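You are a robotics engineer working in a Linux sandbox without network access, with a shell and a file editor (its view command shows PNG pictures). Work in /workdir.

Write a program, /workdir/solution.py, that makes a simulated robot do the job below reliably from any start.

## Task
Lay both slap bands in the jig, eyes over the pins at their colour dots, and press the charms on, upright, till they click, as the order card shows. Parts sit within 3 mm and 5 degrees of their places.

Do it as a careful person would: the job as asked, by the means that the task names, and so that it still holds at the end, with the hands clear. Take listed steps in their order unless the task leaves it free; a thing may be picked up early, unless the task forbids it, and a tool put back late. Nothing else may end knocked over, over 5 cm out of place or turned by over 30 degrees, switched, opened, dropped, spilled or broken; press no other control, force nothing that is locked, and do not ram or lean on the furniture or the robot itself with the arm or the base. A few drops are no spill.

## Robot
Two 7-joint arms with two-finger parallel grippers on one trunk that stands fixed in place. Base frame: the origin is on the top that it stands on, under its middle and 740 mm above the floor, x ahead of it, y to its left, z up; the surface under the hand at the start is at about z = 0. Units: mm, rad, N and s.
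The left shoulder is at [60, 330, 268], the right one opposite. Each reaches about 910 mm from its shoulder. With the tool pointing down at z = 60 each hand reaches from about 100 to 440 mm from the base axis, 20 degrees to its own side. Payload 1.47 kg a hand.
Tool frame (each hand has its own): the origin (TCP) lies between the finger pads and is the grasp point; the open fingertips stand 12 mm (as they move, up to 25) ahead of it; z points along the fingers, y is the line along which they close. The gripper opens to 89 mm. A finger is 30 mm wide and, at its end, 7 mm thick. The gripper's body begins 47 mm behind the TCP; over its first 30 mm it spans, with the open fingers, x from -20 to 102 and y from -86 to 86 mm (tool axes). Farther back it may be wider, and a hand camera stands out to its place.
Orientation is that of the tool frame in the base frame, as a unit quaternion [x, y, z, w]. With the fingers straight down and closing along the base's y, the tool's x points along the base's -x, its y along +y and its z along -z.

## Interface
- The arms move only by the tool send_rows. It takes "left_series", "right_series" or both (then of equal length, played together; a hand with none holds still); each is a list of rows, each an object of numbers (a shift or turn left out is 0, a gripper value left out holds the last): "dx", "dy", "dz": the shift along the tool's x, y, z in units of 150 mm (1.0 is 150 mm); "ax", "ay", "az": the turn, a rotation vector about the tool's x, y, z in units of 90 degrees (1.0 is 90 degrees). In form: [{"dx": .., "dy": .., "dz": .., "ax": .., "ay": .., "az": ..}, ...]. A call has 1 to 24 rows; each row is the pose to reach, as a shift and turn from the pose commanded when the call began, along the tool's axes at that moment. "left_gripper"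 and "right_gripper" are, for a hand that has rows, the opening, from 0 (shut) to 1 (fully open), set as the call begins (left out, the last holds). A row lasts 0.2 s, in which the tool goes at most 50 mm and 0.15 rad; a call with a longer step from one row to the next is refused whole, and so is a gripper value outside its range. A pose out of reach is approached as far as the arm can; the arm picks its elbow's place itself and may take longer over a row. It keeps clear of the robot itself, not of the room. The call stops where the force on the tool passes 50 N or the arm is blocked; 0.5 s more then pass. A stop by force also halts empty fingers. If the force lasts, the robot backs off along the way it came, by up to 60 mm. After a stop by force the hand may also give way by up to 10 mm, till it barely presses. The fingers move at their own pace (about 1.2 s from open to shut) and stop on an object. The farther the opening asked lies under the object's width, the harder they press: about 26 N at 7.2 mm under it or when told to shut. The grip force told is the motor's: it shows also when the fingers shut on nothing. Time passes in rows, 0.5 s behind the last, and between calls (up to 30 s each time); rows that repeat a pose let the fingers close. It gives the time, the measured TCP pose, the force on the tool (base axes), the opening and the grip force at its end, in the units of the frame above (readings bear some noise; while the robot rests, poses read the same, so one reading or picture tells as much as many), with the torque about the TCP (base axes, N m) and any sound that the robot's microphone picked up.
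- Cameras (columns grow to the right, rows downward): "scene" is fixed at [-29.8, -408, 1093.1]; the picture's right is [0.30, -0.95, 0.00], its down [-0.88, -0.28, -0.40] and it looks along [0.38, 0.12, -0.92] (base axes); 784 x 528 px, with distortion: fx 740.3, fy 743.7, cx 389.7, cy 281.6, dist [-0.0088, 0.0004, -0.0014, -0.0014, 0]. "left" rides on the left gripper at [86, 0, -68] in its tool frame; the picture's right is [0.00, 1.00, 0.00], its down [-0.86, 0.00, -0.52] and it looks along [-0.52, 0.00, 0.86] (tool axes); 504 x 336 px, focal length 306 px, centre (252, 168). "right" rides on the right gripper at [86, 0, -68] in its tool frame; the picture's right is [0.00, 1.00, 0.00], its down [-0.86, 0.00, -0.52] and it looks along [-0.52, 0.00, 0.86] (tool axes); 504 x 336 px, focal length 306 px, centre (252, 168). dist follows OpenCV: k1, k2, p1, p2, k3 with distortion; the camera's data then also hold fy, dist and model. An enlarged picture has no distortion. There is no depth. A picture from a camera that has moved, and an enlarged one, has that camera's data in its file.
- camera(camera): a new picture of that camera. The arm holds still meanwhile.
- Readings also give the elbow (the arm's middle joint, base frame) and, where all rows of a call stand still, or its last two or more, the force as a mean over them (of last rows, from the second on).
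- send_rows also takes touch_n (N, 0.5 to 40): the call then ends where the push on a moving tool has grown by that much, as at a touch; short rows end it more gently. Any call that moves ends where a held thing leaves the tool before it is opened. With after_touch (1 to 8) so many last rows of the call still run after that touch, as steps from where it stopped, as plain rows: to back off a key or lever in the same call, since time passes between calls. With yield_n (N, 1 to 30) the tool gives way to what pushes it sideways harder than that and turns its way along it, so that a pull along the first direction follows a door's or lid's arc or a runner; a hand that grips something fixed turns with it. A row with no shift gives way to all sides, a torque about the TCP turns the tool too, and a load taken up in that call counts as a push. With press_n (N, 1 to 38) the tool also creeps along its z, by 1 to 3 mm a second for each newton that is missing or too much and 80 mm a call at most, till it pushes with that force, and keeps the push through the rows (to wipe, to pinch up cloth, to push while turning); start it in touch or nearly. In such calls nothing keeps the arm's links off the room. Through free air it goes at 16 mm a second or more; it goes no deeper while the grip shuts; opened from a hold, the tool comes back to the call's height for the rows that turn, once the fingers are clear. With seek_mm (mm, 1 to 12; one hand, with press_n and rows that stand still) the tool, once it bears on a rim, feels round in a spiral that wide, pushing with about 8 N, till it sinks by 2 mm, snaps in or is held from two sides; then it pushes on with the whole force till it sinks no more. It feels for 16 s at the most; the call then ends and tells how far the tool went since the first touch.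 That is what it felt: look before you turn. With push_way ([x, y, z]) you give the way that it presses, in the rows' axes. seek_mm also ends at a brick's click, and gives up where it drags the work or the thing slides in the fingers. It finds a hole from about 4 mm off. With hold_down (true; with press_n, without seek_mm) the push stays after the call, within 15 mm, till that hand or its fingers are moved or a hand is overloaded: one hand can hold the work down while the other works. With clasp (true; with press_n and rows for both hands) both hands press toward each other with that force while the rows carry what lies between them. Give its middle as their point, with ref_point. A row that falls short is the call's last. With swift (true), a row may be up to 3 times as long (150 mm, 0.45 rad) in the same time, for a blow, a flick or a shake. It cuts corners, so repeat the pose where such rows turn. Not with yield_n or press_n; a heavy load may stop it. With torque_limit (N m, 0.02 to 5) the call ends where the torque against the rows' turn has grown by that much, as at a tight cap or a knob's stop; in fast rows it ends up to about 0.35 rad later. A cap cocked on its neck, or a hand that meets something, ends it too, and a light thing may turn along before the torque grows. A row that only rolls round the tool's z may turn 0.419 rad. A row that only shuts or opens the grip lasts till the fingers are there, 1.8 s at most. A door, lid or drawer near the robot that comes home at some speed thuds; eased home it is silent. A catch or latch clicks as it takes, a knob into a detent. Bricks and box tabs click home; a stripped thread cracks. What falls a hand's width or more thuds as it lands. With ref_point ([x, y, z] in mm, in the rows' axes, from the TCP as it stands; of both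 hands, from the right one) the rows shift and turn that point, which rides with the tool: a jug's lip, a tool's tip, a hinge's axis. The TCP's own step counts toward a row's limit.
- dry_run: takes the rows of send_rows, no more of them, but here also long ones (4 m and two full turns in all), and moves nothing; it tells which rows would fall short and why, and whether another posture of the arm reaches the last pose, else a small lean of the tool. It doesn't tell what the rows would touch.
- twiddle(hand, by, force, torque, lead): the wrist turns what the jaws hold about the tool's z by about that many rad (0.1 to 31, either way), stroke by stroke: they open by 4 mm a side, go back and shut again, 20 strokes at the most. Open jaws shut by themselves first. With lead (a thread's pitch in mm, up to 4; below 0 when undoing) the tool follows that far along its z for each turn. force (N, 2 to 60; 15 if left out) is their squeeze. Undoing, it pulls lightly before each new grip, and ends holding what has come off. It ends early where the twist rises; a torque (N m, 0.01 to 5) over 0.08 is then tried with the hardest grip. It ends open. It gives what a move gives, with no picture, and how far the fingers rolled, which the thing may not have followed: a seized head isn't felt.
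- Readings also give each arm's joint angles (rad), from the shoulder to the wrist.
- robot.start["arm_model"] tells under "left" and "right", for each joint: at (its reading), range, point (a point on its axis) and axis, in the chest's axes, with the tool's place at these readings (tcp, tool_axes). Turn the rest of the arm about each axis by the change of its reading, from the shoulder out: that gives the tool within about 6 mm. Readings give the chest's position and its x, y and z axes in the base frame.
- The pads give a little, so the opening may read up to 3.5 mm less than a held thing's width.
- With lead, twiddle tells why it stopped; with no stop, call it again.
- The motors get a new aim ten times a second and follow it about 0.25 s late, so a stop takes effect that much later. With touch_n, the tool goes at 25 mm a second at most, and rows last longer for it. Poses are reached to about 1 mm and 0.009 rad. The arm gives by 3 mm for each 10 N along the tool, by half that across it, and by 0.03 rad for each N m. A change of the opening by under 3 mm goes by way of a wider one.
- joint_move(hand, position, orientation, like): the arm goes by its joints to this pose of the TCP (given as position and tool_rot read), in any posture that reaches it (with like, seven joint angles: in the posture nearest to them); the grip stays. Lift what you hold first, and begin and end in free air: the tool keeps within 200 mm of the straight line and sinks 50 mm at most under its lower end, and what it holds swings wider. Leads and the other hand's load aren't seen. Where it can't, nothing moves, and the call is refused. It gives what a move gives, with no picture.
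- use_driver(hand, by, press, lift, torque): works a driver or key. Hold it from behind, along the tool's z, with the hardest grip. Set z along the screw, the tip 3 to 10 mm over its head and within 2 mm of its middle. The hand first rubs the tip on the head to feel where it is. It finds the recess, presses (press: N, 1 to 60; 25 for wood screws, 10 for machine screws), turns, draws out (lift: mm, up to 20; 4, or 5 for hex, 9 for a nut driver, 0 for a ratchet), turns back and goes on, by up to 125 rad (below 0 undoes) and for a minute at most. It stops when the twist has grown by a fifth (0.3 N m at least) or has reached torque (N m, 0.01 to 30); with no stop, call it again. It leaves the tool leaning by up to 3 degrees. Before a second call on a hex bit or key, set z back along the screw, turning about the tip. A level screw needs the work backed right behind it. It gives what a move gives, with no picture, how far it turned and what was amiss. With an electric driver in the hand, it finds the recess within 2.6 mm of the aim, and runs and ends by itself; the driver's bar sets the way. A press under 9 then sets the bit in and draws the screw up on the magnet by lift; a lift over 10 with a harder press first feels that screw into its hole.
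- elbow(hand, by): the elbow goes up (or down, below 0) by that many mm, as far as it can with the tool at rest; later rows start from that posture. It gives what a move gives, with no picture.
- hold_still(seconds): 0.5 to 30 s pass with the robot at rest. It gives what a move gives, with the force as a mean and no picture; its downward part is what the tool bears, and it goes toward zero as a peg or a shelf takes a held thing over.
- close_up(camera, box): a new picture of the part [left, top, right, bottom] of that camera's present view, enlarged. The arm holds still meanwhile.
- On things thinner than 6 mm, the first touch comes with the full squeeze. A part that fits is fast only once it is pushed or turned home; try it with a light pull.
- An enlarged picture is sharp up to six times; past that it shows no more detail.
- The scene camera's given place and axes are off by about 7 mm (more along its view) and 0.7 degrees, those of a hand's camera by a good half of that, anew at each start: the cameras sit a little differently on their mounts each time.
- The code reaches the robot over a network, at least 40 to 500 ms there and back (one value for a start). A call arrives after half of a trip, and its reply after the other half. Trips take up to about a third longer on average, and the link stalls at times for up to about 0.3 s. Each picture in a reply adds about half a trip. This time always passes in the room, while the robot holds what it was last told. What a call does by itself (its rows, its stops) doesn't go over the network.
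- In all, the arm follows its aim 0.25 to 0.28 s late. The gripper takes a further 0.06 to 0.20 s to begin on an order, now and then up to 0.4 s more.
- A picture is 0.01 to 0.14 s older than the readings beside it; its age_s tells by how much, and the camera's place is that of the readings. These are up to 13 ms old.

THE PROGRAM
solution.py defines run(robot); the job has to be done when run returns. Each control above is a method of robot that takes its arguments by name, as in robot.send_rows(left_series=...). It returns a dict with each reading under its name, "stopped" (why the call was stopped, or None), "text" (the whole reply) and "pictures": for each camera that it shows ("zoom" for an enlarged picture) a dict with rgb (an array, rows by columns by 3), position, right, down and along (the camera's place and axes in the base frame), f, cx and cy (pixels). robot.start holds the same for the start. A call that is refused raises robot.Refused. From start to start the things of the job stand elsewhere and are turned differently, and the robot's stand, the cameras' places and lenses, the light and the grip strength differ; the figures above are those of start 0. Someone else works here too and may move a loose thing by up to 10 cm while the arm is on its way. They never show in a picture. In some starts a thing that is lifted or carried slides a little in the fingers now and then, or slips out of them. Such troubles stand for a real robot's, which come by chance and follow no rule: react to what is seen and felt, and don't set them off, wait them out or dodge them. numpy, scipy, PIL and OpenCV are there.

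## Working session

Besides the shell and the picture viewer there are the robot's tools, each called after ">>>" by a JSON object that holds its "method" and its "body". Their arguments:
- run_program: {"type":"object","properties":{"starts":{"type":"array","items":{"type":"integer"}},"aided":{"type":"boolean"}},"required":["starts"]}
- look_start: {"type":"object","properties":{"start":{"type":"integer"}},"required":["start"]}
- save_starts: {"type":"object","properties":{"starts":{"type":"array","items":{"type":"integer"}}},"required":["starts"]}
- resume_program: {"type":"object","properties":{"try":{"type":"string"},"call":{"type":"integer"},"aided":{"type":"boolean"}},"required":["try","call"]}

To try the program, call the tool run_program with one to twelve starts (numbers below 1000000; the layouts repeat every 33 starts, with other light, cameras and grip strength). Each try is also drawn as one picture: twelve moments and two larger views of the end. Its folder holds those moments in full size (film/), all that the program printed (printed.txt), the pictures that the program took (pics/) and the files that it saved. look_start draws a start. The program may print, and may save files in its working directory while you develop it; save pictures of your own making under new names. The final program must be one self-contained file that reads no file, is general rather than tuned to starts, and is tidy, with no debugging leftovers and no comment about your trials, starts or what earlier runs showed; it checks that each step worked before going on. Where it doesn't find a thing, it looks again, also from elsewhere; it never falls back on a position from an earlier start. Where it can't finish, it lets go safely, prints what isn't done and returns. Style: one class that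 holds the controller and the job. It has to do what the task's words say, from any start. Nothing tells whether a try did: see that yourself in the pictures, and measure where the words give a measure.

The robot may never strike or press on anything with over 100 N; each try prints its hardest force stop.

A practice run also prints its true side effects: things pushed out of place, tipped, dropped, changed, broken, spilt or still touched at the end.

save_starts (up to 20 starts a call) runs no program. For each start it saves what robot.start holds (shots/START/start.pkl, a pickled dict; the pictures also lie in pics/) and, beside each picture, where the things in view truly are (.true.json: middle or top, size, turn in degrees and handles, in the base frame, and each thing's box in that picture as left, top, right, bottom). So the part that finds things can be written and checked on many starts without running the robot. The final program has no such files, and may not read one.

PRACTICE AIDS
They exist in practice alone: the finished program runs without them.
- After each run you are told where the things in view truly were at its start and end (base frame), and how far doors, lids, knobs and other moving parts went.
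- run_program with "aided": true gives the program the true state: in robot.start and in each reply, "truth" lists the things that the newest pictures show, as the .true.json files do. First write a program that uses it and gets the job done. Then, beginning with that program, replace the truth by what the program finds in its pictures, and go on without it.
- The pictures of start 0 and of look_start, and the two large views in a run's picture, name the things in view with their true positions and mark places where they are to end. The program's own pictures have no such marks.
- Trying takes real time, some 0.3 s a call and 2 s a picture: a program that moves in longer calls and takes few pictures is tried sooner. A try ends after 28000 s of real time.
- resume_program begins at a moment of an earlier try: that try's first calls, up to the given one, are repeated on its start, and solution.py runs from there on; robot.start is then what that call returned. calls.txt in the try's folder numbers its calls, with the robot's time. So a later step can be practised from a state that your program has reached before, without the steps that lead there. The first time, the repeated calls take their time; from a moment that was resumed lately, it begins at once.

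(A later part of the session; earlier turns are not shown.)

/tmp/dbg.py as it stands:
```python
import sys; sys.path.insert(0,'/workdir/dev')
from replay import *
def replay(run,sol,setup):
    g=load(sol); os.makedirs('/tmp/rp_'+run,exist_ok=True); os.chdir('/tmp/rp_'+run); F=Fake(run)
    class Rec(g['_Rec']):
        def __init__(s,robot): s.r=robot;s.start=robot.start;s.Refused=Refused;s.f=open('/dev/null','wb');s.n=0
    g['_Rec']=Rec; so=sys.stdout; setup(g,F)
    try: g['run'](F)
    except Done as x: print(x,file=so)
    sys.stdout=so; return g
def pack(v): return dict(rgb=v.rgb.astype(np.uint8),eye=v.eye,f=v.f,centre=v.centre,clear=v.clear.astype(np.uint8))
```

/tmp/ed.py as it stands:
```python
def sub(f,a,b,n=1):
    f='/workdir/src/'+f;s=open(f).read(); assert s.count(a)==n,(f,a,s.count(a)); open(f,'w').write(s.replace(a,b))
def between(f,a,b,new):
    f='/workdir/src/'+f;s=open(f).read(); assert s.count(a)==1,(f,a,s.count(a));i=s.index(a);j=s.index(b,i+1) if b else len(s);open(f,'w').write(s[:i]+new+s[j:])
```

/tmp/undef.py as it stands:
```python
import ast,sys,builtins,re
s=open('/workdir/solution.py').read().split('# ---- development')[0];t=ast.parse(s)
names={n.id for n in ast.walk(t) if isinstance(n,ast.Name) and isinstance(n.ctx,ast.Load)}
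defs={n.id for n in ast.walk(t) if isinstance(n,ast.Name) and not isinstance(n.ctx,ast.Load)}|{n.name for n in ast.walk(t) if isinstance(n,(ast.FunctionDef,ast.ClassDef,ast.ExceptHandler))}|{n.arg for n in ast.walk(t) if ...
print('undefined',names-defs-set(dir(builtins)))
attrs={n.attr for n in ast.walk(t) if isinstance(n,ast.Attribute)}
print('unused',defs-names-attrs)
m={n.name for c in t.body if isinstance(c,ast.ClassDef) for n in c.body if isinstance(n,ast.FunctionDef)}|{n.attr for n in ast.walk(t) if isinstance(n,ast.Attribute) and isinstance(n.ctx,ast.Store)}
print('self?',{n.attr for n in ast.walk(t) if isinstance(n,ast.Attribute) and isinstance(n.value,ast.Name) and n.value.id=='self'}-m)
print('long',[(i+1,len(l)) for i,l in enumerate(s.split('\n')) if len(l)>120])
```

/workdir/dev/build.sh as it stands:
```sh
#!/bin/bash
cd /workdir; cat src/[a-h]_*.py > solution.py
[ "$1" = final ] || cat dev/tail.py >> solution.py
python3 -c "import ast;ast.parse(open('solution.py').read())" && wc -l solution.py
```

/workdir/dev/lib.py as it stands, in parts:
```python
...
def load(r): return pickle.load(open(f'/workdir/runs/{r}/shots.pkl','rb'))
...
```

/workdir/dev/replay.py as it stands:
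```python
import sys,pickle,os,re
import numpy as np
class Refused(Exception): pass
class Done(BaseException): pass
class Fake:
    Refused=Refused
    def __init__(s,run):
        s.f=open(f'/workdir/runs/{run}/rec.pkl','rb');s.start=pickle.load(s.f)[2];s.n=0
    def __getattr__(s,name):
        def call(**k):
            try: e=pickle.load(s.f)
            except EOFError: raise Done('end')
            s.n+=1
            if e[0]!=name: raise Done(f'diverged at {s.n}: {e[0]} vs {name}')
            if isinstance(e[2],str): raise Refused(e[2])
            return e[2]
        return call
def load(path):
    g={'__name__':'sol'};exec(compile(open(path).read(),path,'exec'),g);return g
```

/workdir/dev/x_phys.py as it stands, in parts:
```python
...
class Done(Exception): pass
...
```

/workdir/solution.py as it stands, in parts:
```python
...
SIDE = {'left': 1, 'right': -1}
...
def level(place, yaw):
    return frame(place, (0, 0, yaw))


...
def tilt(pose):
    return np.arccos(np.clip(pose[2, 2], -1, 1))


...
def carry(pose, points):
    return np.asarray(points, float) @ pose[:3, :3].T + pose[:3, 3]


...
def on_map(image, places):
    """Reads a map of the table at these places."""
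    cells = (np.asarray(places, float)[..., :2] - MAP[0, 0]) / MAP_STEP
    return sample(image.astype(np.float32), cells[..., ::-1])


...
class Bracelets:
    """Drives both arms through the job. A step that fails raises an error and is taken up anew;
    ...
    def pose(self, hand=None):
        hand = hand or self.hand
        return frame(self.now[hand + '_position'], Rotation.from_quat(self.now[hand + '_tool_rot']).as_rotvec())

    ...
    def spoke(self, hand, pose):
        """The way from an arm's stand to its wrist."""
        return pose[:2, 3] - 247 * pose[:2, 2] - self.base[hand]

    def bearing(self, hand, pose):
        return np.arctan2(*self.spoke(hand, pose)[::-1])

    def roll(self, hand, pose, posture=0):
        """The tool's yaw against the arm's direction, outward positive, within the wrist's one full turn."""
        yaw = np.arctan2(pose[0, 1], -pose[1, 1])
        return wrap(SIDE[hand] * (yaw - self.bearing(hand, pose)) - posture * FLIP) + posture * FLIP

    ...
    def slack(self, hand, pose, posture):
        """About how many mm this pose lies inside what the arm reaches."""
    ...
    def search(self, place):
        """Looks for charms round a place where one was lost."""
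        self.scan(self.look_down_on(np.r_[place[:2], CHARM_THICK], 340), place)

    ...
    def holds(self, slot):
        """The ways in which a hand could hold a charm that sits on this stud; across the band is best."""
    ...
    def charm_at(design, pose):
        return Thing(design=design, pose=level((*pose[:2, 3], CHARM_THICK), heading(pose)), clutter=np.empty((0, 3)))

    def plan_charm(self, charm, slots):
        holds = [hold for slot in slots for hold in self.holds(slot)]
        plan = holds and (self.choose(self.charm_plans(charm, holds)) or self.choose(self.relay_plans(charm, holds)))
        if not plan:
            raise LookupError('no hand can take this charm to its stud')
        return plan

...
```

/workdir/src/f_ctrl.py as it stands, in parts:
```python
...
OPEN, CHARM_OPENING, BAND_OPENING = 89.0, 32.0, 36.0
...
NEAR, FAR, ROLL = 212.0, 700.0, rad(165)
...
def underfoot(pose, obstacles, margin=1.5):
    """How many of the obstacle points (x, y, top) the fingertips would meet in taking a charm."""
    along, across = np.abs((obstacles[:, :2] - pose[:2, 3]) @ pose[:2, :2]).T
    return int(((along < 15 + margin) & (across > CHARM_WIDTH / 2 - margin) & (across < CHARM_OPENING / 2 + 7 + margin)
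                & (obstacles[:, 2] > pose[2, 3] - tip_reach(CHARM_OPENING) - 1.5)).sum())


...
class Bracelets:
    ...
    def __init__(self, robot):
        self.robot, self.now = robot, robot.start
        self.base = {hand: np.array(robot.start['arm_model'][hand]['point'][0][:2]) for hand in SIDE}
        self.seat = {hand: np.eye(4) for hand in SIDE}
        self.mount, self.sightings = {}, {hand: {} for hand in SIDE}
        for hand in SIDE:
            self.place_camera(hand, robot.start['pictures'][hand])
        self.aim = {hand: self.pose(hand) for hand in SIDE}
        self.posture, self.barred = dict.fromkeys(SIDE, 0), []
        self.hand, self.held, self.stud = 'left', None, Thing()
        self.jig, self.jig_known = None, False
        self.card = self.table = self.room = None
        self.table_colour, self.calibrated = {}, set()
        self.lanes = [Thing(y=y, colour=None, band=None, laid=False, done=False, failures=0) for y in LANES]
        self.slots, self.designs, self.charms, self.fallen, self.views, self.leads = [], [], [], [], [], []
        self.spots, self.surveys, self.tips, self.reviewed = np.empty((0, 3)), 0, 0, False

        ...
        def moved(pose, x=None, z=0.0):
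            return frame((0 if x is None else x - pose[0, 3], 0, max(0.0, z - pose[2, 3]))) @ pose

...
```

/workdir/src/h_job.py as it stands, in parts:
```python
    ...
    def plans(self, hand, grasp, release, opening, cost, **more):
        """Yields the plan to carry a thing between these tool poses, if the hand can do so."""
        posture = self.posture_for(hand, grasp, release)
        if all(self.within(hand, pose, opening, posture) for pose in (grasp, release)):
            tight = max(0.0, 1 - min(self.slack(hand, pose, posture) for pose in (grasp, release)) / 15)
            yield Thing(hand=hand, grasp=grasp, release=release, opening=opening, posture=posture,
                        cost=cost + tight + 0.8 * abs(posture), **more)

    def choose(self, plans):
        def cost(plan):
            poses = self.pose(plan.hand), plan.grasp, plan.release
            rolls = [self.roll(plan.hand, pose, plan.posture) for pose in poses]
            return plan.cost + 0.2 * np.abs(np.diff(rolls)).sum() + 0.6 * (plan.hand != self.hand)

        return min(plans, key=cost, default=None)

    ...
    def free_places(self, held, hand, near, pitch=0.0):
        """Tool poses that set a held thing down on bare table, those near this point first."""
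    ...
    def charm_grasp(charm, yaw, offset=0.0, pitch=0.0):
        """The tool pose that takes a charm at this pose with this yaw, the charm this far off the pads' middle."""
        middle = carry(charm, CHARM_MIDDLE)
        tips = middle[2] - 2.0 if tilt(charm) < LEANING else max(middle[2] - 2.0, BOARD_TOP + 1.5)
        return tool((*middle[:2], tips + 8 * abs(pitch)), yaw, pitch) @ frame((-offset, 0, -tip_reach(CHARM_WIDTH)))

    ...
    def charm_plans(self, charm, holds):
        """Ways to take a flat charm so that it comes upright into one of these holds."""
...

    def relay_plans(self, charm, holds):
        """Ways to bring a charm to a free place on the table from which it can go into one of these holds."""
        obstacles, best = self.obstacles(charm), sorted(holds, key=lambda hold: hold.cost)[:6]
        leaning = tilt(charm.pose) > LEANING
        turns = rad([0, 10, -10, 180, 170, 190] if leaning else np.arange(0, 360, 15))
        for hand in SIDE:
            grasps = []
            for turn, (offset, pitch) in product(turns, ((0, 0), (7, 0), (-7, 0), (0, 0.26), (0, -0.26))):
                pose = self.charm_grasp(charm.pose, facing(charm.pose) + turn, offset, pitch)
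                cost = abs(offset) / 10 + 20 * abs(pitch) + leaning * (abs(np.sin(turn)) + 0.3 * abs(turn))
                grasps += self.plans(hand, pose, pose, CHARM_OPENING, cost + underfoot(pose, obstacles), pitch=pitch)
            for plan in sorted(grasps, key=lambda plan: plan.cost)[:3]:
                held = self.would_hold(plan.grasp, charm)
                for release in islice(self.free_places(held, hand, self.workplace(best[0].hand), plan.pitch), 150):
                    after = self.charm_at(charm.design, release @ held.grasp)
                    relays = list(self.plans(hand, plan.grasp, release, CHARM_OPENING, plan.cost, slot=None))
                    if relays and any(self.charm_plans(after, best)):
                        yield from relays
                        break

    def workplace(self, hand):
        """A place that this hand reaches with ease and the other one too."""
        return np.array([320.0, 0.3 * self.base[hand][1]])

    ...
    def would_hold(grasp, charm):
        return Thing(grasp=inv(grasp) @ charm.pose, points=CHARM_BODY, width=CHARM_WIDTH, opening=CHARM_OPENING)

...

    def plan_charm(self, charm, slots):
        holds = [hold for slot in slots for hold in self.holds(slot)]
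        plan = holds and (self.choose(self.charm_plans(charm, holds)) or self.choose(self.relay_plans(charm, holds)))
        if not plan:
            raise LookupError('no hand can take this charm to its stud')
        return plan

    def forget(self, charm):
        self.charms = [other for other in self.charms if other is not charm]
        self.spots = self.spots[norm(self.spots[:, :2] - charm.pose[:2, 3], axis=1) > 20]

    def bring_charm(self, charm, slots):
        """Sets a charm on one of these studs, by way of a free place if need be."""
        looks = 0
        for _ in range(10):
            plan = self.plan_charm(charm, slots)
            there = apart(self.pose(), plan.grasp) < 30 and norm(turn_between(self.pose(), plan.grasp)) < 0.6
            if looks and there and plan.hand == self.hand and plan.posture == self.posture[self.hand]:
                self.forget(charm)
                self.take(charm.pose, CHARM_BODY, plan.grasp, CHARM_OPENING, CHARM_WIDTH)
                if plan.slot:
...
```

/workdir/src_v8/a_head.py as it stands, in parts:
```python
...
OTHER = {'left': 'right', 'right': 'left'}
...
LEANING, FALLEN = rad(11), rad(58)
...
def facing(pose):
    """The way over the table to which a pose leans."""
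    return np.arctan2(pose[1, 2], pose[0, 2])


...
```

>>> {"method": "run_program", "body": {"starts": [0,1,2,3], "aided": true}}

```text
start 0: the program ran to its end; ended at 335 s after 1107 calls; force stops 0; side effects: none; picture: runs/028_start0/film.png
truly, at the start (base frame, mm): band jig middle [260.0, -245.0, 14.0], turned 75.0 degrees; slap band middle [161.0, 47.0, 18.0], turned -62.0 degrees; slap band middle [219.0, -533.0, 18.0], turned -95.0 degrees; heart charm middle [395.0, -645.0, 12.0], turned 155.0 degrees; letter m charm middle [425.0, 218.0, 5.0], turned 164.0 degrees; letter a charm middle [452.0, -532.0, 5.0], turned 85.0 degrees; letter m charm middle [509.0, 39.0, 5.0], turned -138.0 degrees; letter a charm middle [291.0, -609.0, 10.0], turned 85.0 degrees; letter n charm middle [469.0, -144.0, 5.0], turned -148.0 degrees; heart charm middle [392.0, -505.0, 12.0], turned 10.0 degrees; star charm middle [308.0, 62.0, 12.0], turned 27.0 degrees; letter b charm middle [267.0, -713.0, 5.0], turned -75.0 degrees; letter r charm middle [459.0, -58.0, 5.0], turned 96.0 degrees; letter a charm middle [280.0, -535.0, 5.0], turned -83.0 degrees; letter v charm middle [326.0, 102.0, 12.0], turned -64.0 degrees; letter o charm middle [326.0, -498.0, 12.0], turned -45.0 degrees
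truly, at the end (base frame, mm): band jig middle [260.0, -245.0, 14.0], turned 75.0 degrees; slap band middle [161.0, 47.0, 18.0], turned -62.0 degrees; slap band middle [219.0, -533.0, 18.0], turned -95.0 degrees; heart charm middle [395.0, -645.0, 12.0], turned 155.0 degrees; letter m charm middle [425.0, 218.0, 5.0], turned 164.0 degrees; letter a charm middle [452.0, -532.0, 5.0], turned 85.0 degrees; letter m charm middle [509.0, 39.0, 5.0], turned -138.0 degrees; letter a charm middle [291.0, -609.0, 10.0], turned 85.0 degrees; letter n charm middle [469.0, -144.0, 5.0], turned -148.0 degrees; heart charm middle [392.0, -505.0, 12.0], turned 10.0 degrees; star charm middle [308.0, 62.0, 12.0], turned 27.0 degrees; letter b charm middle [267.0, -713.0, 5.0], turned -75.0 degrees; letter r charm middle [459.0, -58.0, 5.0], turned 96.0 degrees; letter a charm middle [280.0, -535.0, 5.0], turned -83.0 degrees; letter v charm middle [326.0, 102.0, 12.0], turned -64.0 degrees; letter o charm middle [326.0, -498.0, 12.0], turned -45.0 degrees
right 990 6 309.9392976760864

start 1: the program ran to its end; ended at 439 s after 1112 calls; force stops 0; side effects: none; picture: runs/028_start1/film.png
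truly, at the start (base frame, mm): band jig middle [279.0, -133.0, 14.0], turned -173.0 degrees; slap band middle [215.0, 153.0, 18.0], turned -69.0 degrees; slap band middle [182.0, -408.0, 18.0], turned -83.0 degrees; heart charm middle [483.0, -634.0, 5.0], turned 14.0 degrees; letter m charm middle [437.0, 268.0, 5.0], turned -10.0 degrees; letter a charm middle [400.0, -567.0, 12.0], turned 117.0 degrees; letter m charm middle [410.0, 322.0, 5.0], turned -43.0 degrees; letter a charm middle [351.0, -511.0, 12.0], turned -63.0 degrees; letter n charm middle [485.0, 44.0, 5.0], turned 161.0 degrees; heart charm middle [408.0, -406.0, 12.0], turned -74.0 degrees; star charm middle [312.0, 160.0, 12.0], turned -179.0 degrees; letter r charm middle [601.0, 89.0, 5.0], turned 8.0 degrees; letter v charm middle [359.0, 254.0, 12.0], turned -86.0 degrees; letter o charm middle [352.0, -407.0, 12.0], turned -57.0 degrees; star charm middle [307.0, 100.0, 12.0], turned -149.0 degrees; moon charm middle [396.0, -452.0, 12.0], turned -137.0 degrees
truly, at the end (base frame, mm): band jig middle [279.0, -133.0, 14.0], turned -173.0 degrees; slap band middle [215.0, 153.0, 18.0], turned -69.0 degrees; slap band middle [182.0, -408.0, 18.0], turned -83.0 degrees; heart charm middle [483.0, -634.0, 5.0], turned 14.0 degrees; letter m charm middle [437.0, 268.0, 5.0], turned -10.0 degrees; letter a charm middle [400.0, -567.0, 12.0], turned 117.0 degrees; letter m charm middle [410.0, 322.0, 5.0], turned -43.0 degrees; letter a charm middle [351.0, -511.0, 12.0], turned -63.0 degrees; letter n charm middle [485.0, 44.0, 5.0], turned 161.0 degrees; heart charm middle [408.0, -406.0, 12.0], turned -74.0 degrees; star charm middle [312.0, 160.0, 12.0], turned -179.0 degrees; letter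 b charm middle [235.0, -608.0, 5.0], turned -163.0 degrees; letter r charm middle [601.0, 89.0, 5.0], turned 8.0 degrees; letter a charm middle [342.0, -461.0, 12.0], turned -59.0 degrees; letter v charm middle [359.0, 254.0, 12.0], turned -86.0 degrees; letter o charm middle [352.0, -407.0, 12.0], turned -57.0 degrees
left 990 11 350.12578082084656

start 2: the program ran to its end; ended at 223 s after 1111 calls; force stops 0; side effects: none; picture: runs/028_start2/film.png
truly, at the start (base frame, mm): band jig middle [283.0, -198.0, 14.0], turned -13.0 degrees; slap band middle [183.0, 34.0, 18.0], turned -56.0 degrees; slap band middle [164.0, -562.0, 18.0], turned -100.0 degrees; heart charm middle [464.0, -588.0, 5.0], turned 30.0 degrees; letter m charm middle [294.0, 233.0, 5.0], turned 154.0 degrees; letter a charm middle [353.0, -588.0, 12.0], turned 73.0 degrees; letter m charm middle [518.0, 95.0, 5.0], turned -109.0 degrees; letter a charm middle [283.0, -577.0, 12.0], turned -5.0 degrees; letter n charm middle [447.0, -46.0, 5.0], turned -79.0 degrees; heart charm middle [470.0, -465.0, 5.0], turned 128.0 degrees; star charm middle [325.0, 50.0, 12.0], turned -59.0 degrees; letter b charm middle [168.0, -717.0, 5.0], turned -88.0 degrees; letter r charm middle [408.0, 55.0, 12.0], turned -104.0 degrees; letter v charm middle [298.0, 118.0, 12.0], turned 105.0 degrees; letter o charm middle [285.0, -459.0, 12.0], turned 45.0 degrees; star charm middle [326.0, -1.0, 12.0], turned -100.0 degrees
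truly, at the end (base frame, mm): band jig middle [283.0, -198.0, 14.0], turned -13.0 degrees; slap band middle [183.0, 34.0, 18.0], turned -56.0 degrees; heart charm middle [464.0, -588.0, 5.0], turned 30.0 degrees; letter m charm middle [294.0, 233.0, 5.0], turned 154.0 degrees; letter a charm middle [353.0, -588.0, 12.0], turned 73.0 degrees; letter m charm middle [518.0, 95.0, 5.0], turned -109.0 degrees; letter a charm middle [283.0, -577.0, 12.0], turned -5.0 degrees; letter n charm middle [447.0, -46.0, 5.0], turned -79.0 degrees; heart charm middle [470.0, -465.0, 5.0], turned 128.0 degrees; star charm middle [325.0, 50.0, 12.0], turned -59.0 degrees; letter r charm middle [408.0, 55.0, 12.0], turned -104.0 degrees; letter a charm middle [309.0, -535.0, 12.0], turned -66.0 degrees; letter v charm middle [298.0, 118.0, 12.0], turned 105.0 degrees; letter o charm middle [285.0, -459.0, 12.0], turned 45.0 degrees; star charm middle [326.0, -1.0, 12.0], turned -100.0 degrees; moon charm middle [363.0, -533.0, 12.0], turned -144.0 degrees
right 990 12 269.7171356678009

start 3: the program ran to its end; ended at 745 s after 1107 calls; force stops 0; side effects: none; picture: runs/028_start3/film.png
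truly, at the start (base frame, mm): band jig middle [321.0, 292.0, 14.0], turned -173.0 degrees; slap band middle [169.0, 520.0, 18.0], turned -79.0 degrees; slap band middle [172.0, -1.0, 18.0], turned -125.0 degrees; heart charm middle [441.0, -155.0, 5.0], turned -1.0 degrees; letter m charm middle [488.0, 658.0, 5.0], turned -40.0 degrees; letter a charm middle [375.0, -102.0, 12.0], turned -27.0 degrees; letter m charm middle [337.0, 699.0, 5.0], turned -160.0 degrees; letter a charm middle [311.0, -134.0, 12.0], turned 121.0 degrees; letter n charm middle [458.0, 458.0, 5.0], turned -155.0 degrees; heart charm middle [553.0, 36.0, 5.0], turned -38.0 degrees; star charm middle [316.0, 531.0, 12.0], turned -58.0 degrees; letter b charm middle [327.0, -220.0, 5.0], turned -122.0 degrees; letter r charm middle [452.0, 519.0, 5.0], turned 138.0 degrees; letter a charm middle [317.0, -54.0, 12.0], turned -66.0 degrees; letter v charm middle [287.0, 596.0, 12.0], turned 53.0 degrees; letter o charm middle [289.0, -1.0, 12.0], turned -87.0 degrees
truly, at the end (base frame, mm): band jig middle [321.0, 292.0, 14.0], turned -173.0 degrees; slap band middle [169.0, 520.0, 18.0], turned -79.0 degrees; slap band middle [172.0, -1.0, 18.0], turned -125.0 degrees; heart charm middle [441.0, -155.0, 5.0], turned -1.0 degrees; letter m charm middle [488.0, 658.0, 5.0], turned -40.0 degrees; letter a charm middle [375.0, -102.0, 12.0], turned -27.0 degrees; letter m charm middle [337.0, 699.0, 5.0], turned -160.0 degrees; letter a charm middle [311.0, -134.0, 12.0], turned 121.0 degrees; letter n charm middle [458.0, 458.0, 5.0], turned -155.0 degrees; heart charm middle [553.0, 36.0, 5.0], turned -38.0 degrees; star charm middle [316.0, 531.0, 12.0], turned -58.0 degrees; letter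 b charm middle [327.0, -220.0, 5.0], turned -122.0 degrees; letter r charm middle [452.0, 519.0, 5.0], turned 138.0 degrees; letter a charm middle [317.0, -54.0, 12.0], turned -66.0 degrees; letter v charm middle [287.0, 596.0, 12.0], turned 53.0 degrees; letter o charm middle [289.0, -1.0, 12.0], turned -87.0 degrees
left 990 9 473.97655034065247
```

```bash
cd /workdir; dev/build.sh; cd /tmp; cat > m12.py <<'E'
import pickle,glob,re
exec(open('/workdir/solution.py').read().split('# ---- development recorder')[0])
st=pickle.load(open('/workdir/runs/027_start161/rec.pkl','rb'))[2]
job=Bracelets(Thing(start=st))
out=[]
for p in sorted(glob.glob('/workdir/runs/028_*/probe.pkl')):
    for hand,post,got,P,txt,n in pickle.load(open(p,'rb')):
        if 'short' in txt or txt=='noroute':
            m=re.search(r'row ([\d, ]+) \((.*?);',txt)
            out.append(f"{post:2d} {got:2d} {hand:5s} xy {P[0,3]:4.0f} {P[1,3]:5.0f} z{P[2,3]:.0f} r{norm(job.spoke(hand,P)):4.0f} in{-SIDE[hand]*np.degrees(job.bearing(hand,P)):4.0f} roll{np.degrees(job.roll(hand,P,post)):5.0f} sl{job.slack(hand,P,post):3.0f} n{n} "+(m.group(1)[-12:]+' '+m.group(2)[:60]+' '+re.search(r'short by ([^;)]*)',txt).group(1) if m else txt[:80]))
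print('\n'.join(sorted(out)))
E
python3 m12.py
```

```text
2005 solution.py
 0  0 left  xy  218  -233 z51 r 585 in  74 roll   35 sl  0 n12 11, 12 row 11: the arm would meet the other arm 29.0 mm and 0.035 rad
 1  1 right xy  219  -368 z28 r 163 in -13 roll  284 sl  1 n11 11 row 11: the arm would meet the robot's body 7.0 mm and 0.0 rad
-1 -1 left  xy  101   133 z51 r 201 in  78 roll -131 sl 19 n19 6 row 6: the arm would meet the robot's body 30.0 mm and 0.122 rad
-1 -1 left  xy  115   167 z28 r 172 in  71 roll  -21 sl 43 n16 , 14, 15, 16 row 7: the arm would meet the robot's body 40.0 mm and 0.14 rad
-1 -1 left  xy  143   175 z28 r 176 in  62 roll   -5 sl 32 n16 9 row 9: the arm would meet the robot's body 30.0 mm and 0.105 rad
-1 -1 left  xy  155   226 z51 r 141 in  48 roll  -33 sl  9 n15 7 row 7: the arm would meet the robot's body 27.0 mm and 0.105 rad
-1 -1 left  xy  157   222 z28 r 145 in  48 roll  -49 sl  2 n14 6 row 6: the arm would meet the robot's body 19.0 mm and 0.052 rad
-1 -1 left  xy  163   192 z28 r 172 in  53 roll    7 sl 19 n15 8 row 8: the arm would meet the robot's body 40.0 mm and 0.122 rad
-1 -1 left  xy  168   182 z28 r 184 in  54 roll -132 sl  2 n17 6 row 6: the arm would meet the robot's body 7.0 mm and 0.035 rad
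-1 -1 left  xy  173   230 z51 r 151 in  41 roll  -51 sl  6 n15 9 row 9: the arm would meet the robot's body 34.0 mm and 0.122 rad
-1 -1 left  xy  181   163 z51 r 207 in  54 roll -120 sl 25 n15 6 row 6: the arm would meet the robot's body 10.0 mm and 0.035 rad
-1 -1 left  xy  183   207 z28 r 174 in  45 roll  -49 sl 30 n15 9 row 9: the arm would meet the robot's body 10.0 mm and 0.035 rad
-1 -1 left  xy  183   217 z28 r 167 in  43 roll  -60 sl 16 n14 8 row 8: the arm would meet the robot's body 17.0 mm and 0.052 rad
-1 -1 left  xy  184   244 z51 r 151 in  35 roll   -9 sl 22 n14 9 row 9: the arm would meet the robot's body 27.0 mm and 0.087 rad
-1 -1 left  xy  190   275 z28 r 141 in  23 roll  -40 sl  5 n13 8 row 8: the arm would meet the robot's body 39.0 mm and 0.105 rad
-1 -1 left  xy  196   175 z28 r 206 in  49 roll -135 sl 24 n16 7 row 7: the arm would meet the robot's body 5.0 mm and 0.017 rad
-1 -1 left  xy  205   192 z28 r 200 in  44 roll -162 sl 18 n16 6 row 6: the arm would meet the robot's body 19.0 mm and 0.07 rad
-1 -1 left  xy  214   244 z28 r 176 in  29 roll   -3 sl 30 n13 12 row 12: the arm would meet the robot's body 11.0 mm and 0.0 rad
-1 -1 left  xy  223   299 z28 r 166 in  11 roll  -52 sl 21 n12 8 row 8: the arm would meet the robot's body 27.0 mm and 0.035 rad
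-1 -1 left  xy  226   322 z28 r 166 in   3 roll   -6 sl 32 n12 11 row 11: the arm would meet the robot's body 12.0 mm and 0.0 rad
-1 -1 left  xy  227   281 z28 r 174 in  16 roll  -19 sl 45 n13 13 row 13: the arm would meet the robot's body 12.0 mm and 0.0 rad
-1 -1 right xy  104  -185 z51 r 151 in  73 roll  -31 sl 21 n17 6 row 6: the arm would meet the robot's body 8.0 mm and 0.035 rad
-1 -1 right xy  115  -182 z28 r 158 in  70 roll    1 sl 25 n16 7, 15 row 7: the arm would meet the robot's body 7.0 mm and 0.017 rad
-1 -1 right xy  116  -165 z51 r 174 in  71 roll  -70 sl 16 n18 12 row 12: the arm would meet the robot's body 24.0 mm and 0.087 rad
-1 -1 right xy  127  -167 z51 r 176 in  68 roll  -96 sl  0 n17 13 row 13: the arm would meet the robot's body 19.0 mm and 0.07 rad
-1 -1 right xy  153  -161 z28 r 193 in  61 roll -160 sl 11 n17 6 row 6: the arm would meet the robot's body 37.0 mm and 0.14 rad
-1 -1 right xy  159  -225 z28 r 145 in  47 roll   13 sl 13 n14 7 row 7: the arm would meet the robot's body 19.0 mm and 0.052 rad
-1 -1 right xy  182  -211 z28 r 170 in  44 roll  -27 sl 41 n14 8 row 8: the arm would meet the robot's body 28.0 mm and 0.087 rad
-1 -1 right xy  184  -195 z28 r 183 in  48 roll  -74 sl 23 n16 10 row 10: the arm would meet the robot's body 9.0 mm and 0.035 rad
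-1 -1 right xy  191  -175 z28 r 203 in  50 roll -127 sl 21 n15 7 row 7: the arm would meet the robot's body 34.0 mm and 0.105 rad
-1 -1 right xy  193  -255 z28 r 152 in  29 roll   16 sl  9 n13 7 row 7: the arm would meet the robot's body 22.0 mm and 0.052 rad
-1 -1 right xy  194  -232 z28 r 166 in  36 roll  -56 sl 18 n14 8 row 8: the arm would meet the robot's body 10.0 mm and 0.017 rad
-1 -1 right xy  195  -273 z51 r 147 in  23 roll  -53 sl  1 n13 8 row 8: the arm would meet the robot's body 30.0 mm and 0.105 rad
-1 -1 right xy  196  -300 z51 r 139 in  12 roll  -42 sl  1 n13 8 row 8: the arm would meet the robot's body 24.0 mm and 0.052 rad
-1 -1 right xy  206  -283 z28 r 153 in  18 roll    9 sl 16 n13 8 row 8: the arm would meet the robot's body 36.0 mm and 0.07 rad
-1 -1 right xy  216  -294 z28 r 160 in  13 roll  -63 sl  7 n12 7 row 7: the arm would meet the robot's body 7.0 mm and 0.017 rad
-1 -1 right xy  220  -219 z51 r 195 in  35 roll -152 sl 13 n14 6 row 6: the arm would meet the robot's body 37.0 mm and 0.105 rad
-1 -1 right xy  230  -294 z28 r 173 in  12 roll  -42 sl 35 n12 9 row 9: the arm would meet the robot's body 8.0 mm and 0.017 rad
```

```bash
cd /workdir; grep -h -B5 "Setback: no way" runs/02[1256]_*/log.txt runs/027_start1[345]*/log.txt | grep -v "^#.* t[0-9.]* travel" | cut -c1-250 | tail -30; grep -h " dry " runs/02[567]_*/log.txt | grep -v "joint 1 at" | sed 's/.*(row [0-9]*: //; s/;.*//' | sort | uniq -c
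```

```text
--
#137 t236.4 JOINT hover/travel/take_posture left like[-0.6, -0.3, -0.0, 2.4, 0.0, 0.9, 0.0] got[-0.6, -0.6, -0.0, 2.6, -0.0, 1.2, 0.1] 
#138 dry travel/reachable ["left hand would fall short: row 18, 19 (row 18: the arm would meet the robot's body; short by 5.0 mm and 0.0 rad; no clear posture reaches the last pose from here; it does with the tool turned by [-0.436, 0.297, 0.0] rad a
#139 dry travel/reachable ["left hand would fall short: row 20, 21 (row 20: the arm would meet the robot's body; short by 7.0 mm and 0.0 rad; no clear posture reaches the last pose from here; it does with the tool turned by [-0.436, 0.297, 0.0] rad a
#140 dry travel/reachable ["left hand would fall short: row 13 (row 13: the arm would meet the robot's body; short by 21.0 mm and 0.0 rad; no clear posture reaches the last pose from here; it does with the tool turned by [-0.436, 0.297, 0.0] rad abou
Setback: no way to the next pose
--
#149 t253.5 JOINT hover/travel/take_posture left like[-0.6, -0.3, -0.0, 2.4, 0.0, 0.9, 0.0] got[-0.6, -0.6, -0.0, 2.6, -0.0, 1.2, 0.1] 
#150 dry travel/reachable ["left hand would fall short: row 18, 19 (row 18: the arm would meet the robot's body; short by 5.0 mm and 0.0 rad; no clear posture reaches the last pose from here; it does with the tool turned by [-0.087, 0.506, 0.0] rad a
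#151 dry travel/reachable ["left hand would fall short: row 20, 21 (row 20: the arm would meet the robot's body; short by 8.0 mm and 0.0 rad; no clear posture reaches the last pose from here; it does with the tool turned by [-0.087, 0.506, 0.0] rad a
#152 dry travel/reachable ["left hand would fall short: row 13 (row 13: the arm would meet the robot's body; short by 21.0 mm and 0.0 rad; no clear posture reaches the last pose from here; it does with the tool turned by [-0.087, 0.506, 0.0] rad abou
Setback: no way to the next pose
--
#164 t275.0 JOINT hover/travel/take_posture right like[-0.6, -0.3, -0.0, 2.4, 0.0, 0.9, -0.3] got[-0.6, -0.6, 0.0, 2.6, -0.0, 1.2, -0.3] 
#165 dry travel/reachable ["right hand would fall short: row 19 (row 19: the arm would meet the robot's body; short by 13.0 mm and 0.0 rad; no clear posture reaches the last pose from here; it does with the tool turned by [-0.052, 0.262, 0.0] rad abo
#166 dry travel/reachable ["right hand would fall short: row 21 (row 21: the arm would meet the robot's body; short by 12.0 mm and 0.0 rad; no clear posture reaches the last pose from here; it does with the tool turned by [-0.052, 0.262, 0.0] rad abo
#167 dry travel/reachable ["right hand would fall short: row 13 (row 13: the arm would meet the robot's body; short by 12.0 mm and 0.0 rad; no clear posture reaches the last pose from here; it does with the tool turned by [-0.052, 0.262, 0.0] rad abo
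Setback: no way to the next pose
--
#277 t386.9 JOINT hover/travel/take_posture right like[-1.2, -0.3, 0.5, 2.4, -3.0, -0.9, 2.5] got[-1.4, -0.1, 0.8, 2.2, -3.0, -1.1, 2.7] 
#278 dry travel/reachable ["right hand would fall short: row 6 (row 6: the arm would meet the robot's body; short by 7.0 mm and 0.017 rad; another posture of the arm reaches the last pose)"]
#279 dry travel/reachable ["right hand would fall short: row 8 (row 8: the arm would meet the robot's body; short by 16.0 mm and 0.052 rad; another posture of the arm reaches the last pose)"]
#280 dry travel/reachable ["right hand would fall short: row 12 (row 12: the arm would meet the robot's body; short by 12.0 mm and 0.0 rad; another posture of the arm reaches the last pose)"]
Setback: no way to the next pose
--
#319 t467.0 JOINT seat_charm/travel/take_posture right like[-1.2, -0.3, 0.5, 2.4, -3.0, -0.9, 2.2] got[-1.4, -0.1, 0.7, 2.2, -3.1, -1.1, 2.3] 
#320 dry travel/reachable ["right hand would fall short: row 7 (row 7: the arm would meet the robot's body; short by 20.0 mm and 0.07 rad; another posture of the arm reaches the last pose)"]
#321 dry travel/reachable ["right hand would fall short: row 9 (row 9: the arm would meet the robot's body; short by 26.0 mm and 0.087 rad; another posture of the arm reaches the last pose)"]
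#322 dry travel/reachable ["right hand would fall short: row 12 (row 12: the arm would meet the robot's body; short by 7.0 mm and 0.0 rad; another posture of the arm reaches the last pose)"]
Setback: no way to the next pose
     43 the arm is stretched
     68 the arm would meet the other arm
     18 the arm would meet the robot's body
```

```bash
cd /workdir; sed -n '286,298p;332,350p' runs/026_start99/log.txt | cut -c1-200; grep -c "" runs/026_start99/log.txt; grep -l "is stretched" runs/02[567]_*/log.txt | head; grep -h "is stretched" runs/02[567]_*/log.txt | cut -d' ' -f3 | sort | uniq -c;  grep -h "other arm" runs/02[567]_*/log.txt | cut -d' ' -f3 | sort | uniq -c
```

```text
   fit find_stud BAND 224.1 -234.6 23.1 y74.84 t0.0 d[0.5 1.5 0.1] s0.55 [1.0, 0.4, 0.6, 0.6, 0.5, 0.5, 0.2, 0.0, 0.0]
#270 t366.0 bring_charm/seat_charm R4 [204.2, -307.9, 59.1] F[-0.1, -0.2, 0.5] w20.0  
#271 t367.4 seat_charm/settle R2 [204.3, -308.0, 59.3] F[-0.4, 0.9, 0.6] w20.0  
#272 t369.9 bring_charm/seat_charm R8 [203.5, -308.1, 51.3] F[0.0, 0.7, 1.6] w20.0 {'touch_n': 4.0} ['heard: snap']
#273 t371.5 let_go/grip R1 [203.4, -308.3, 50.4] F[1.1, 0.0, -0.2] w32.0 {'gripper': 0.36} 
#274 t373.2 seat_charm/let_go R4 [203.3, -308.4, 71.1] F[-0.2, 0.4, -1.2] w32.0  
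#276 t376.6 travel/take_posture R9 [297.2, -495.6, 220.6] F[0.4, 0.6, 0.9] w32.0  
#277 t386.9 JOINT hover/travel/take_posture right like[-1.2, -0.3, 0.5, 2.4, -3.0, -0.9, 2.5] got[-1.4, -0.1, 0.8, 2.2, -3.0, -1.1, 2.7] 
#278 dry travel/reachable ["right hand would fall short: row 6 (row 6: the arm would meet the robot's body; short by 7.0 mm and 0.017 rad; another posture of the arm reaches the last pose)"]
#279 dry travel/reachable ["right hand would fall short: row 8 (row 8: the arm would meet the robot's body; short by 16.0 mm and 0.052 rad; another posture of the arm reaches the last pose)"]
#280 dry travel/reachable ["right hand would fall short: row 12 (row 12: the arm would meet the robot's body; short by 12.0 mm and 0.0 rad; another posture of the arm reaches the last pose)"]
Setback: no way to the next pose
#282 t390.0 travel/take_posture R2 [296.9, -496.0, 220.1] F[-0.1, -0.4, 0.3] w32.0  
#307 t446.9 JOINT hover/travel/take_posture right like[-1.2, -0.3, 0.5, 2.4, -3.0, -0.9, -0.2] got[-1.4, -0.1, 0.7, 2.2, -3.1, -1.1, -0.1] 
#309 t450.6 hover/travel R10 [402.4, -170.9, 98.4] F[-0.6, 0.0, 0.3] w32.2 {'gripper': 0.36} 
#310 pic bring_charm/measure_charm right [160, 100, 328, 212]
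   charm 1 403.4 -171.5 9.7 y-143.41 t0.0 s0.991 k0.991 [0.   0.03]
   plan_charm d1 right p-1 cost1.8 slot1 403.2 -171.6 28.4 y-158.41 t0.0 > 211.9 -281.1 51.4 y59.98 t0.0 cpu0.0
#311 t453.0 bring_charm/take R3 [403.1, -173.0, 42.4] F[-0.3, 0.5, -0.6] w32.2 {'gripper': 0.36} 
#312 t455.2 bring_charm/take R6 [403.7, -171.5, 28.6] F[-0.1, -0.6, -0.2] w32.2 {'touch_n': 5.0} 
#313 t457.4 take/grip R1 [403.6, -171.5, 28.7] F[0.3, 0.2, 0.5] w19.8 {'gripper': 0.13} 
#314 dry travel/reachable ["right hand would fall short: row 11 (row 11: the arm would meet the robot's body; short by 15.0 mm and 0.157 rad; another posture of the arm reaches the last pose)"]
#315 dry travel/reachable ["right hand would fall short: row 11 (row 11: the arm would meet the robot's body; short by 4.0 mm and 0.052 rad; another posture of the arm reaches the last pose)"]
#316 dry travel/reachable ["right hand would fall short: row 14 (row 14: the arm would meet the robot's body; short by 19.0 mm and 0.0 rad; another posture of the arm reaches the last pose)"]
#318 t462.9 travel/take_posture R13 [296.8, -494.8, 220.5] F[-0.1, 0.0, 0.1] w19.8  
#319 t467.0 JOINT seat_charm/travel/take_posture right like[-1.2, -0.3, 0.5, 2.4, -3.0, -0.9, 2.2] got[-1.4, -0.1, 0.7, 2.2, -3.1, -1.1, 2.3] 
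#320 dry travel/reachable ["right hand would fall short: row 7 (row 7: the arm would meet the robot's body; short by 20.0 mm and 0.07 rad; another posture of the arm reaches the last pose)"]
#321 dry travel/reachable ["right hand would fall short: row 9 (row 9: the arm would meet the robot's body; short by 26.0 mm and 0.087 rad; another posture of the arm reaches the last pose)"]
#322 dry travel/reachable ["right hand would fall short: row 12 (row 12: the arm would meet the robot's body; short by 7.0 mm and 0.0 rad; another posture of the arm reaches the last pose)"]
Setback: no way to the next pose
#324 t471.4 set_down/travel R8 [348.2, -381.7, 50.4] F[-0.9, 0.6, 1.4] w19.8  
#325 t474.1 put_aside/set_down R9 [350.0, -379.3, 28.6] F[-0.6, -0.2, 0.0] w19.8 {'touch_n': 3.0} 
1011
runs/025_start30/log.txt
runs/025_start31/log.txt
runs/025_start51/log.txt
runs/025_start56/log.txt
runs/026_start102/log.txt
runs/026_start112/log.txt
runs/027_start138/log.txt
runs/027_start143/log.txt
runs/027_start145/log.txt
runs/027_start149/log.txt
      1 _run_code/calibrate
     31 calibrate/reachable
      6 look_down_on/reachable
      1 next_charm/survey
      6 read_card/reachable
      2 survey/rise
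     56 calibrate/reachable
      5 look_down_on/reachable
      6 read_card/reachable
      1 travel/reachable
```

```bash
cd /tmp; cat > p1.py <<'E'
import sys,pickle
from dbg import *
run=sys.argv[1]
def setup(g,F):
    B=g['Bracelets']
    def pc(self,charm,slots):
        d={k:v for k,v in vars(self).items() if k not in('robot','views','sightings')}
        d['now']={k:v for k,v in self.now.items() if k!='pictures'}
        pickle.dump(d,open(f'/tmp/state_{run}.pkl','wb'));raise Done('got')
    B.plan_charm=pc
replay(run,'/tmp/sol%s.py'%run[:3],setup)
E
export OMP_NUM_THREADS=1; ls /workdir/runs | grep "^02[567]_" | grep -v start105 | timeout 570 xargs -P2 -n1 python3 p1.py 2>&1 | sort | uniq -c; ls /tmp/state_* | wc -l
```

```text
     30 got
30
```

```bash
cd /tmp; cat > p2.py <<'E'
import sys,pickle,glob,time
src=open('/workdir/solution.py').read().split('# ---- development recorder')[0]
exec(src)
rng=np.random.default_rng(int(sys.argv[1]));N=int(sys.argv[2])
files=sorted(glob.glob('/tmp/state_*.pkl'))[int(sys.argv[1])%2::2]
tot=0;hist={}
for p in files:
    job=Bracelets.__new__(Bracelets);job.__dict__.update(pickle.load(open(p,'rb')))
    charms=list(job.charms)
    for k in range(N):
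        c=charms[rng.integers(len(charms))]
        for _ in range(50):
            a,r=rng.uniform(0,2*np.pi),rng.uniform(40,100)
            q=c.pose[:2,3]+r*np.array([np.cos(a),np.sin(a)])
            if on_map(job.room,q[None])[0]>14: break
        else: continue
        ch=job.charm_at(c.design,level((*q,0),rng.uniform(-np.pi,np.pi)))
        job.charms=[o for o in charms if o is not c]
        slots=[s for s in job.slots if s.design is c.design];slot=slots[rng.integers(len(slots))]
        for s in job.slots: s.charm=True if (s is not slot and rng.random()<.6) else None
        tot+=1;t0=time.time();res=None
        for n in range(5):
            try: plan=job.plan_charm(ch,[slot])
            except LookupError:
                res=f'NOPLAN{n}';break
            if plan.slot: res=n;break
            if n==0 and tilt(plan.grasp)<3.0: hist['pitched']=hist.get('pitched',0)+1
            ch=job.charm_at(c.design,plan.release@inv(plan.grasp)@ch.pose)
        hist[res]=hist.get(res,0)+1
        if not isinstance(res,int) or time.time()-t0>8:
            print(p[11:-4],res,q.round(),'card-local',carry(inv(job.card),(*q,10)).round(),'holds',len(job.holds(slot)),'r',[round(norm(job.spoke(h,ch.pose))) for h in SIDE],f'{time.time()-t0:.1f}s',flush=True)
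print(tot,hist)
E
export OMP_NUM_THREADS=1; (timeout 500 python3 p2.py 0 100 > a.log 2>&1 & timeout 500 python3 p2.py 1 100 > b.log 2>&1; wait); tail -n 40 a.log b.log
```

```text
==> a.log <==
025_start24 NOPLAN0 [560.  32.] card-local [-216. -102.  -44.] holds 28 r [582, 617] 0.1s
025_start30 NOPLAN0 [573. 129.] card-local [-232.  -95.  -50.] holds 20 r [551, 688] 0.1s
025_start30 NOPLAN0 [561. 121.] card-local [-225. -101.  -39.] holds 59 r [543, 674] 0.1s
025_start30 NOPLAN0 [567. 127.] card-local [-231.  -98.  -45.] holds 20 r [546, 682] 0.1s
025_start32 NOPLAN0 [ 385. -596.] card-local [ 420. -152.   58.] holds 1 r [982, 420] 1.0s
025_start32 NOPLAN0 [ 441. -558.] card-local [ 367. -130.   21.] holds 1 r [966, 444] 1.0s
025_start32 NOPLAN0 [ 458. -697.] card-local [ 497. -103.  -27.] holds 1 r [1102, 542] 1.0s
025_start32 NOPLAN0 [ 507. -603.] card-local [393. -92. -46.] holds 1 r [1035, 524] 1.0s
025_start32 NOPLAN0 [ 481. -301.] card-local [ 109. -144.   47.] holds 1 r [758, 422] 1.9s
026_start118 NOPLAN0 [593. 217.] card-local [-234.  -90.  -75.] holds 62 r [545, 764] 0.1s
027_start143 NOPLAN0 [510.  24.] card-local [-219. -120.  -21.] holds 19 r [544, 573] 0.1s
027_start143 NOPLAN0 [619.  63.] card-local [-242.  -61. -117.] holds 26 r [619, 683] 0.1s
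027_start158 NOPLAN0 [572. 440.] card-local [-224. -110.   -9.] holds 12 r [523, 924] 0.1s
1498 {0: 1361, 1: 124, 'NOPLAN0': 13, 'pitched': 7}

==> b.log <==
026_start100 NOPLAN0 [582.  27.] card-local [-229.  -74. -103.] holds 20 r [604, 632] 0.1s
026_start100 NOPLAN0 [ 439. -334.] card-local [ 131. -146.   23.] holds 4 r [765, 379] 0.0s
026_start100 NOPLAN0 [537.  11.] card-local [-214.  -97.  -64.] holds 59 r [574, 587] 0.1s
026_start100 NOPLAN0 [577.  39.] card-local [-241.  -77.  -99.] holds 20 r [593, 635] 0.1s
026_start120 NOPLAN0 [511.  10.] card-local [-186. -150.   13.] holds 55 r [553, 565] 0.1s
027_start138 NOPLAN0 [501. 429.] card-local [-173. -143.   23.] holds 23 r [452, 878] 0.1s
027_start141 NOPLAN0 [540.  41.] card-local [-220. -127.   -9.] holds 26 r [560, 607] 0.1s
027_start145 NOPLAN0 [520. -30.] card-local [236. -92. -48.] holds 19 r [585, 549] 0.1s
1499 {0: 1300, 1: 191, 'pitched': 9, 'NOPLAN0': 8}
```

```bash
cd /tmp; cat > e22.py <<'E'
from ed import *
between('h_job.py','    def relay_plans(self, charm, holds):','    def workplace(','''    def relay_plans(self, charm, hand, near, suits):
        """Ways for this hand to bring a charm to a free place on the table, near a point, where it suits."""
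        obstacles, leaning, grasps = self.obstacles(charm), tilt(charm.pose) > LEANING, []
        turns = rad([0, 10, -10, 180, 170, 190] if leaning else np.arange(0, 360, 15))
        for turn, (offset, pitch) in product(turns, ((0, 0), (7, 0), (-7, 0), (0, rad(15)), (0, -rad(15)))):
            pose = self.charm_grasp(charm.pose, facing(charm.pose) + turn, offset, pitch)
            cost = abs(offset) / 10 + 20 * abs(pitch) + leaning * (abs(np.sin(turn)) + 0.3 * abs(turn))
            grasps += self.plans(hand, pose, pose, CHARM_OPENING, cost + underfoot(pose, obstacles), pitch=pitch)
        for plan in sorted(grasps, key=lambda plan: plan.cost)[:3]:
            held = self.would_hold(plan.grasp, charm)
            for release in self.free_places(held, hand, near, plan.pitch):
                relays = list(self.plans(hand, plan.grasp, release, CHARM_OPENING, plan.cost, slot=None))
                if relays and suits(self.charm_at(charm.design, release @ held.grasp)):
                    yield from relays
                    break

''')
between('h_job.py','    def plan_charm(self, charm, slots):','    def forget(','''    def plan_charm(self, charm, slots):
        """The next move of a charm: onto a stud, else to where it can go onto one, else into the right hand's reach."""
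        def ready(moved):
            return any(self.charm_plans(moved, holds[:6]))

        def handy(moved):
            return NEAR < norm(self.spoke(setter, moved.pose)) < FAR - 100

        holds = sorted((hold for slot in slots for hold in self.holds(slot)), key=lambda hold: hold.cost)
        if not holds:
            raise LookupError('no hand reaches the stud')
        setter, near = holds[0].hand, self.workplace(holds[0].hand)
        plan = (self.choose(self.charm_plans(charm, holds))
                or self.choose(plan for hand in SIDE for plan in self.relay_plans(charm, hand, near, ready))
                or not handy(charm) and self.choose(self.relay_plans(charm, OTHER[setter], near, handy)))
        if not plan:
            raise LookupError('no hand can take this charm to its stud')
        return plan

''')
sub('h_job.py',"else into the right hand's reach.","else nearer to the hand for it.")
E
python3 e22.py; cd /workdir; dev/build.sh; python3 /tmp/undef.py; cd /tmp; sed -i 's/time.time()-t0>8/time.time()-t0>5/' p2.py; export OMP_NUM_THREADS=1; (timeout 550 python3 p2.py 0 100 > a.log 2>&1 & timeout 550 python3 p2.py 1 100 > b.log 2>&1; wait); tail -n 30 a.log b.log
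```

```text
2013 solution.py
undefined set()
unused {None, '_', '__init__'}
self? set()
long []
==> a.log <==
025_start24 NOPLAN0 [560.  32.] card-local [-216. -102.  -44.] holds 28 r [582, 617] 0.1s
025_start30 NOPLAN0 [573. 129.] card-local [-232.  -95.  -50.] holds 20 r [551, 688] 0.1s
025_start30 NOPLAN0 [561. 121.] card-local [-225. -101.  -39.] holds 59 r [543, 674] 0.1s
025_start30 NOPLAN0 [567. 127.] card-local [-231.  -98.  -45.] holds 20 r [546, 682] 0.1s
025_start32 1 [ 481. -301.] card-local [ 109. -144.   47.] holds 1 r [784, 212] 11.3s
026_start118 NOPLAN0 [593. 217.] card-local [-234.  -90.  -75.] holds 62 r [545, 764] 0.1s
027_start143 NOPLAN0 [510.  24.] card-local [-219. -120.  -21.] holds 19 r [544, 573] 0.1s
027_start143 NOPLAN0 [619.  63.] card-local [-242.  -61. -117.] holds 26 r [619, 683] 0.1s
027_start158 NOPLAN0 [572. 440.] card-local [-224. -110.   -9.] holds 12 r [523, 924] 0.1s
1498 {0: 1361, 1: 129, 'NOPLAN0': 8, 'pitched': 7}

==> b.log <==
026_start100 NOPLAN0 [582.  27.] card-local [-229.  -74. -103.] holds 20 r [604, 632] 0.1s
026_start100 NOPLAN0 [ 439. -334.] card-local [ 131. -146.   23.] holds 4 r [765, 379] 0.1s
026_start100 NOPLAN0 [537.  11.] card-local [-214.  -97.  -64.] holds 59 r [574, 587] 0.1s
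026_start100 NOPLAN0 [577.  39.] card-local [-241.  -77.  -99.] holds 20 r [593, 635] 0.1s
026_start106 1 [264.  89.] card-local [-275. -265.  248.] holds 1 r [719, 343] 6.9s
026_start106 1 [260.  39.] card-local [-225. -265.  248.] holds 1 r [719, 343] 6.8s
026_start106 1 [275.  34.] card-local [-221. -257.  234.] holds 1 r [719, 343] 6.7s
026_start106 1 [266.  29.] card-local [-215. -261.  241.] holds 1 r [719, 343] 6.7s
026_start106 1 [239. -84.] card-local [-100. -270.  256.] holds 1 r [719, 343] 6.9s
026_start106 1 [ 287. -113.] card-local [ -75. -245.  213.] holds 1 r [719, 343] 6.6s
026_start106 1 [251.  -9.] card-local [-176. -267.  252.] holds 1 r [719, 343] 7.1s
026_start106 1 [252.  86.] card-local [-271. -270.  257.] holds 1 r [719, 343] 7.6s
026_start106 1 [263.  80.] card-local [-266. -265.  248.] holds 1 r [719, 343] 8.2s
026_start106 1 [240.  10.] card-local [-194. -273.  262.] holds 1 r [719, 343] 8.6s
026_start106 1 [269.  40.] card-local [-226. -260.  239.] holds 1 r [719, 343] 7.8s
026_start106 1 [ 272. -111.] card-local [ -77. -252.  226.] holds 1 r [719, 343] 8.0s
026_start120 NOPLAN0 [511.  10.] card-local [-186. -150.   13.] holds 55 r [553, 565] 0.1s
027_start138 NOPLAN0 [501. 429.] card-local [-173. -143.   23.] holds 23 r [452, 878] 0.1s
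027_start141 NOPLAN0 [540.  41.] card-local [-220. -127.   -9.] holds 26 r [560, 607] 0.1s
027_start145 NOPLAN0 [520. -30.] card-local [236. -92. -48.] holds 19 r [585, 549] 0.1s
1499 {0: 1300, 1: 191, 'pitched': 9, 'NOPLAN0': 8}
```

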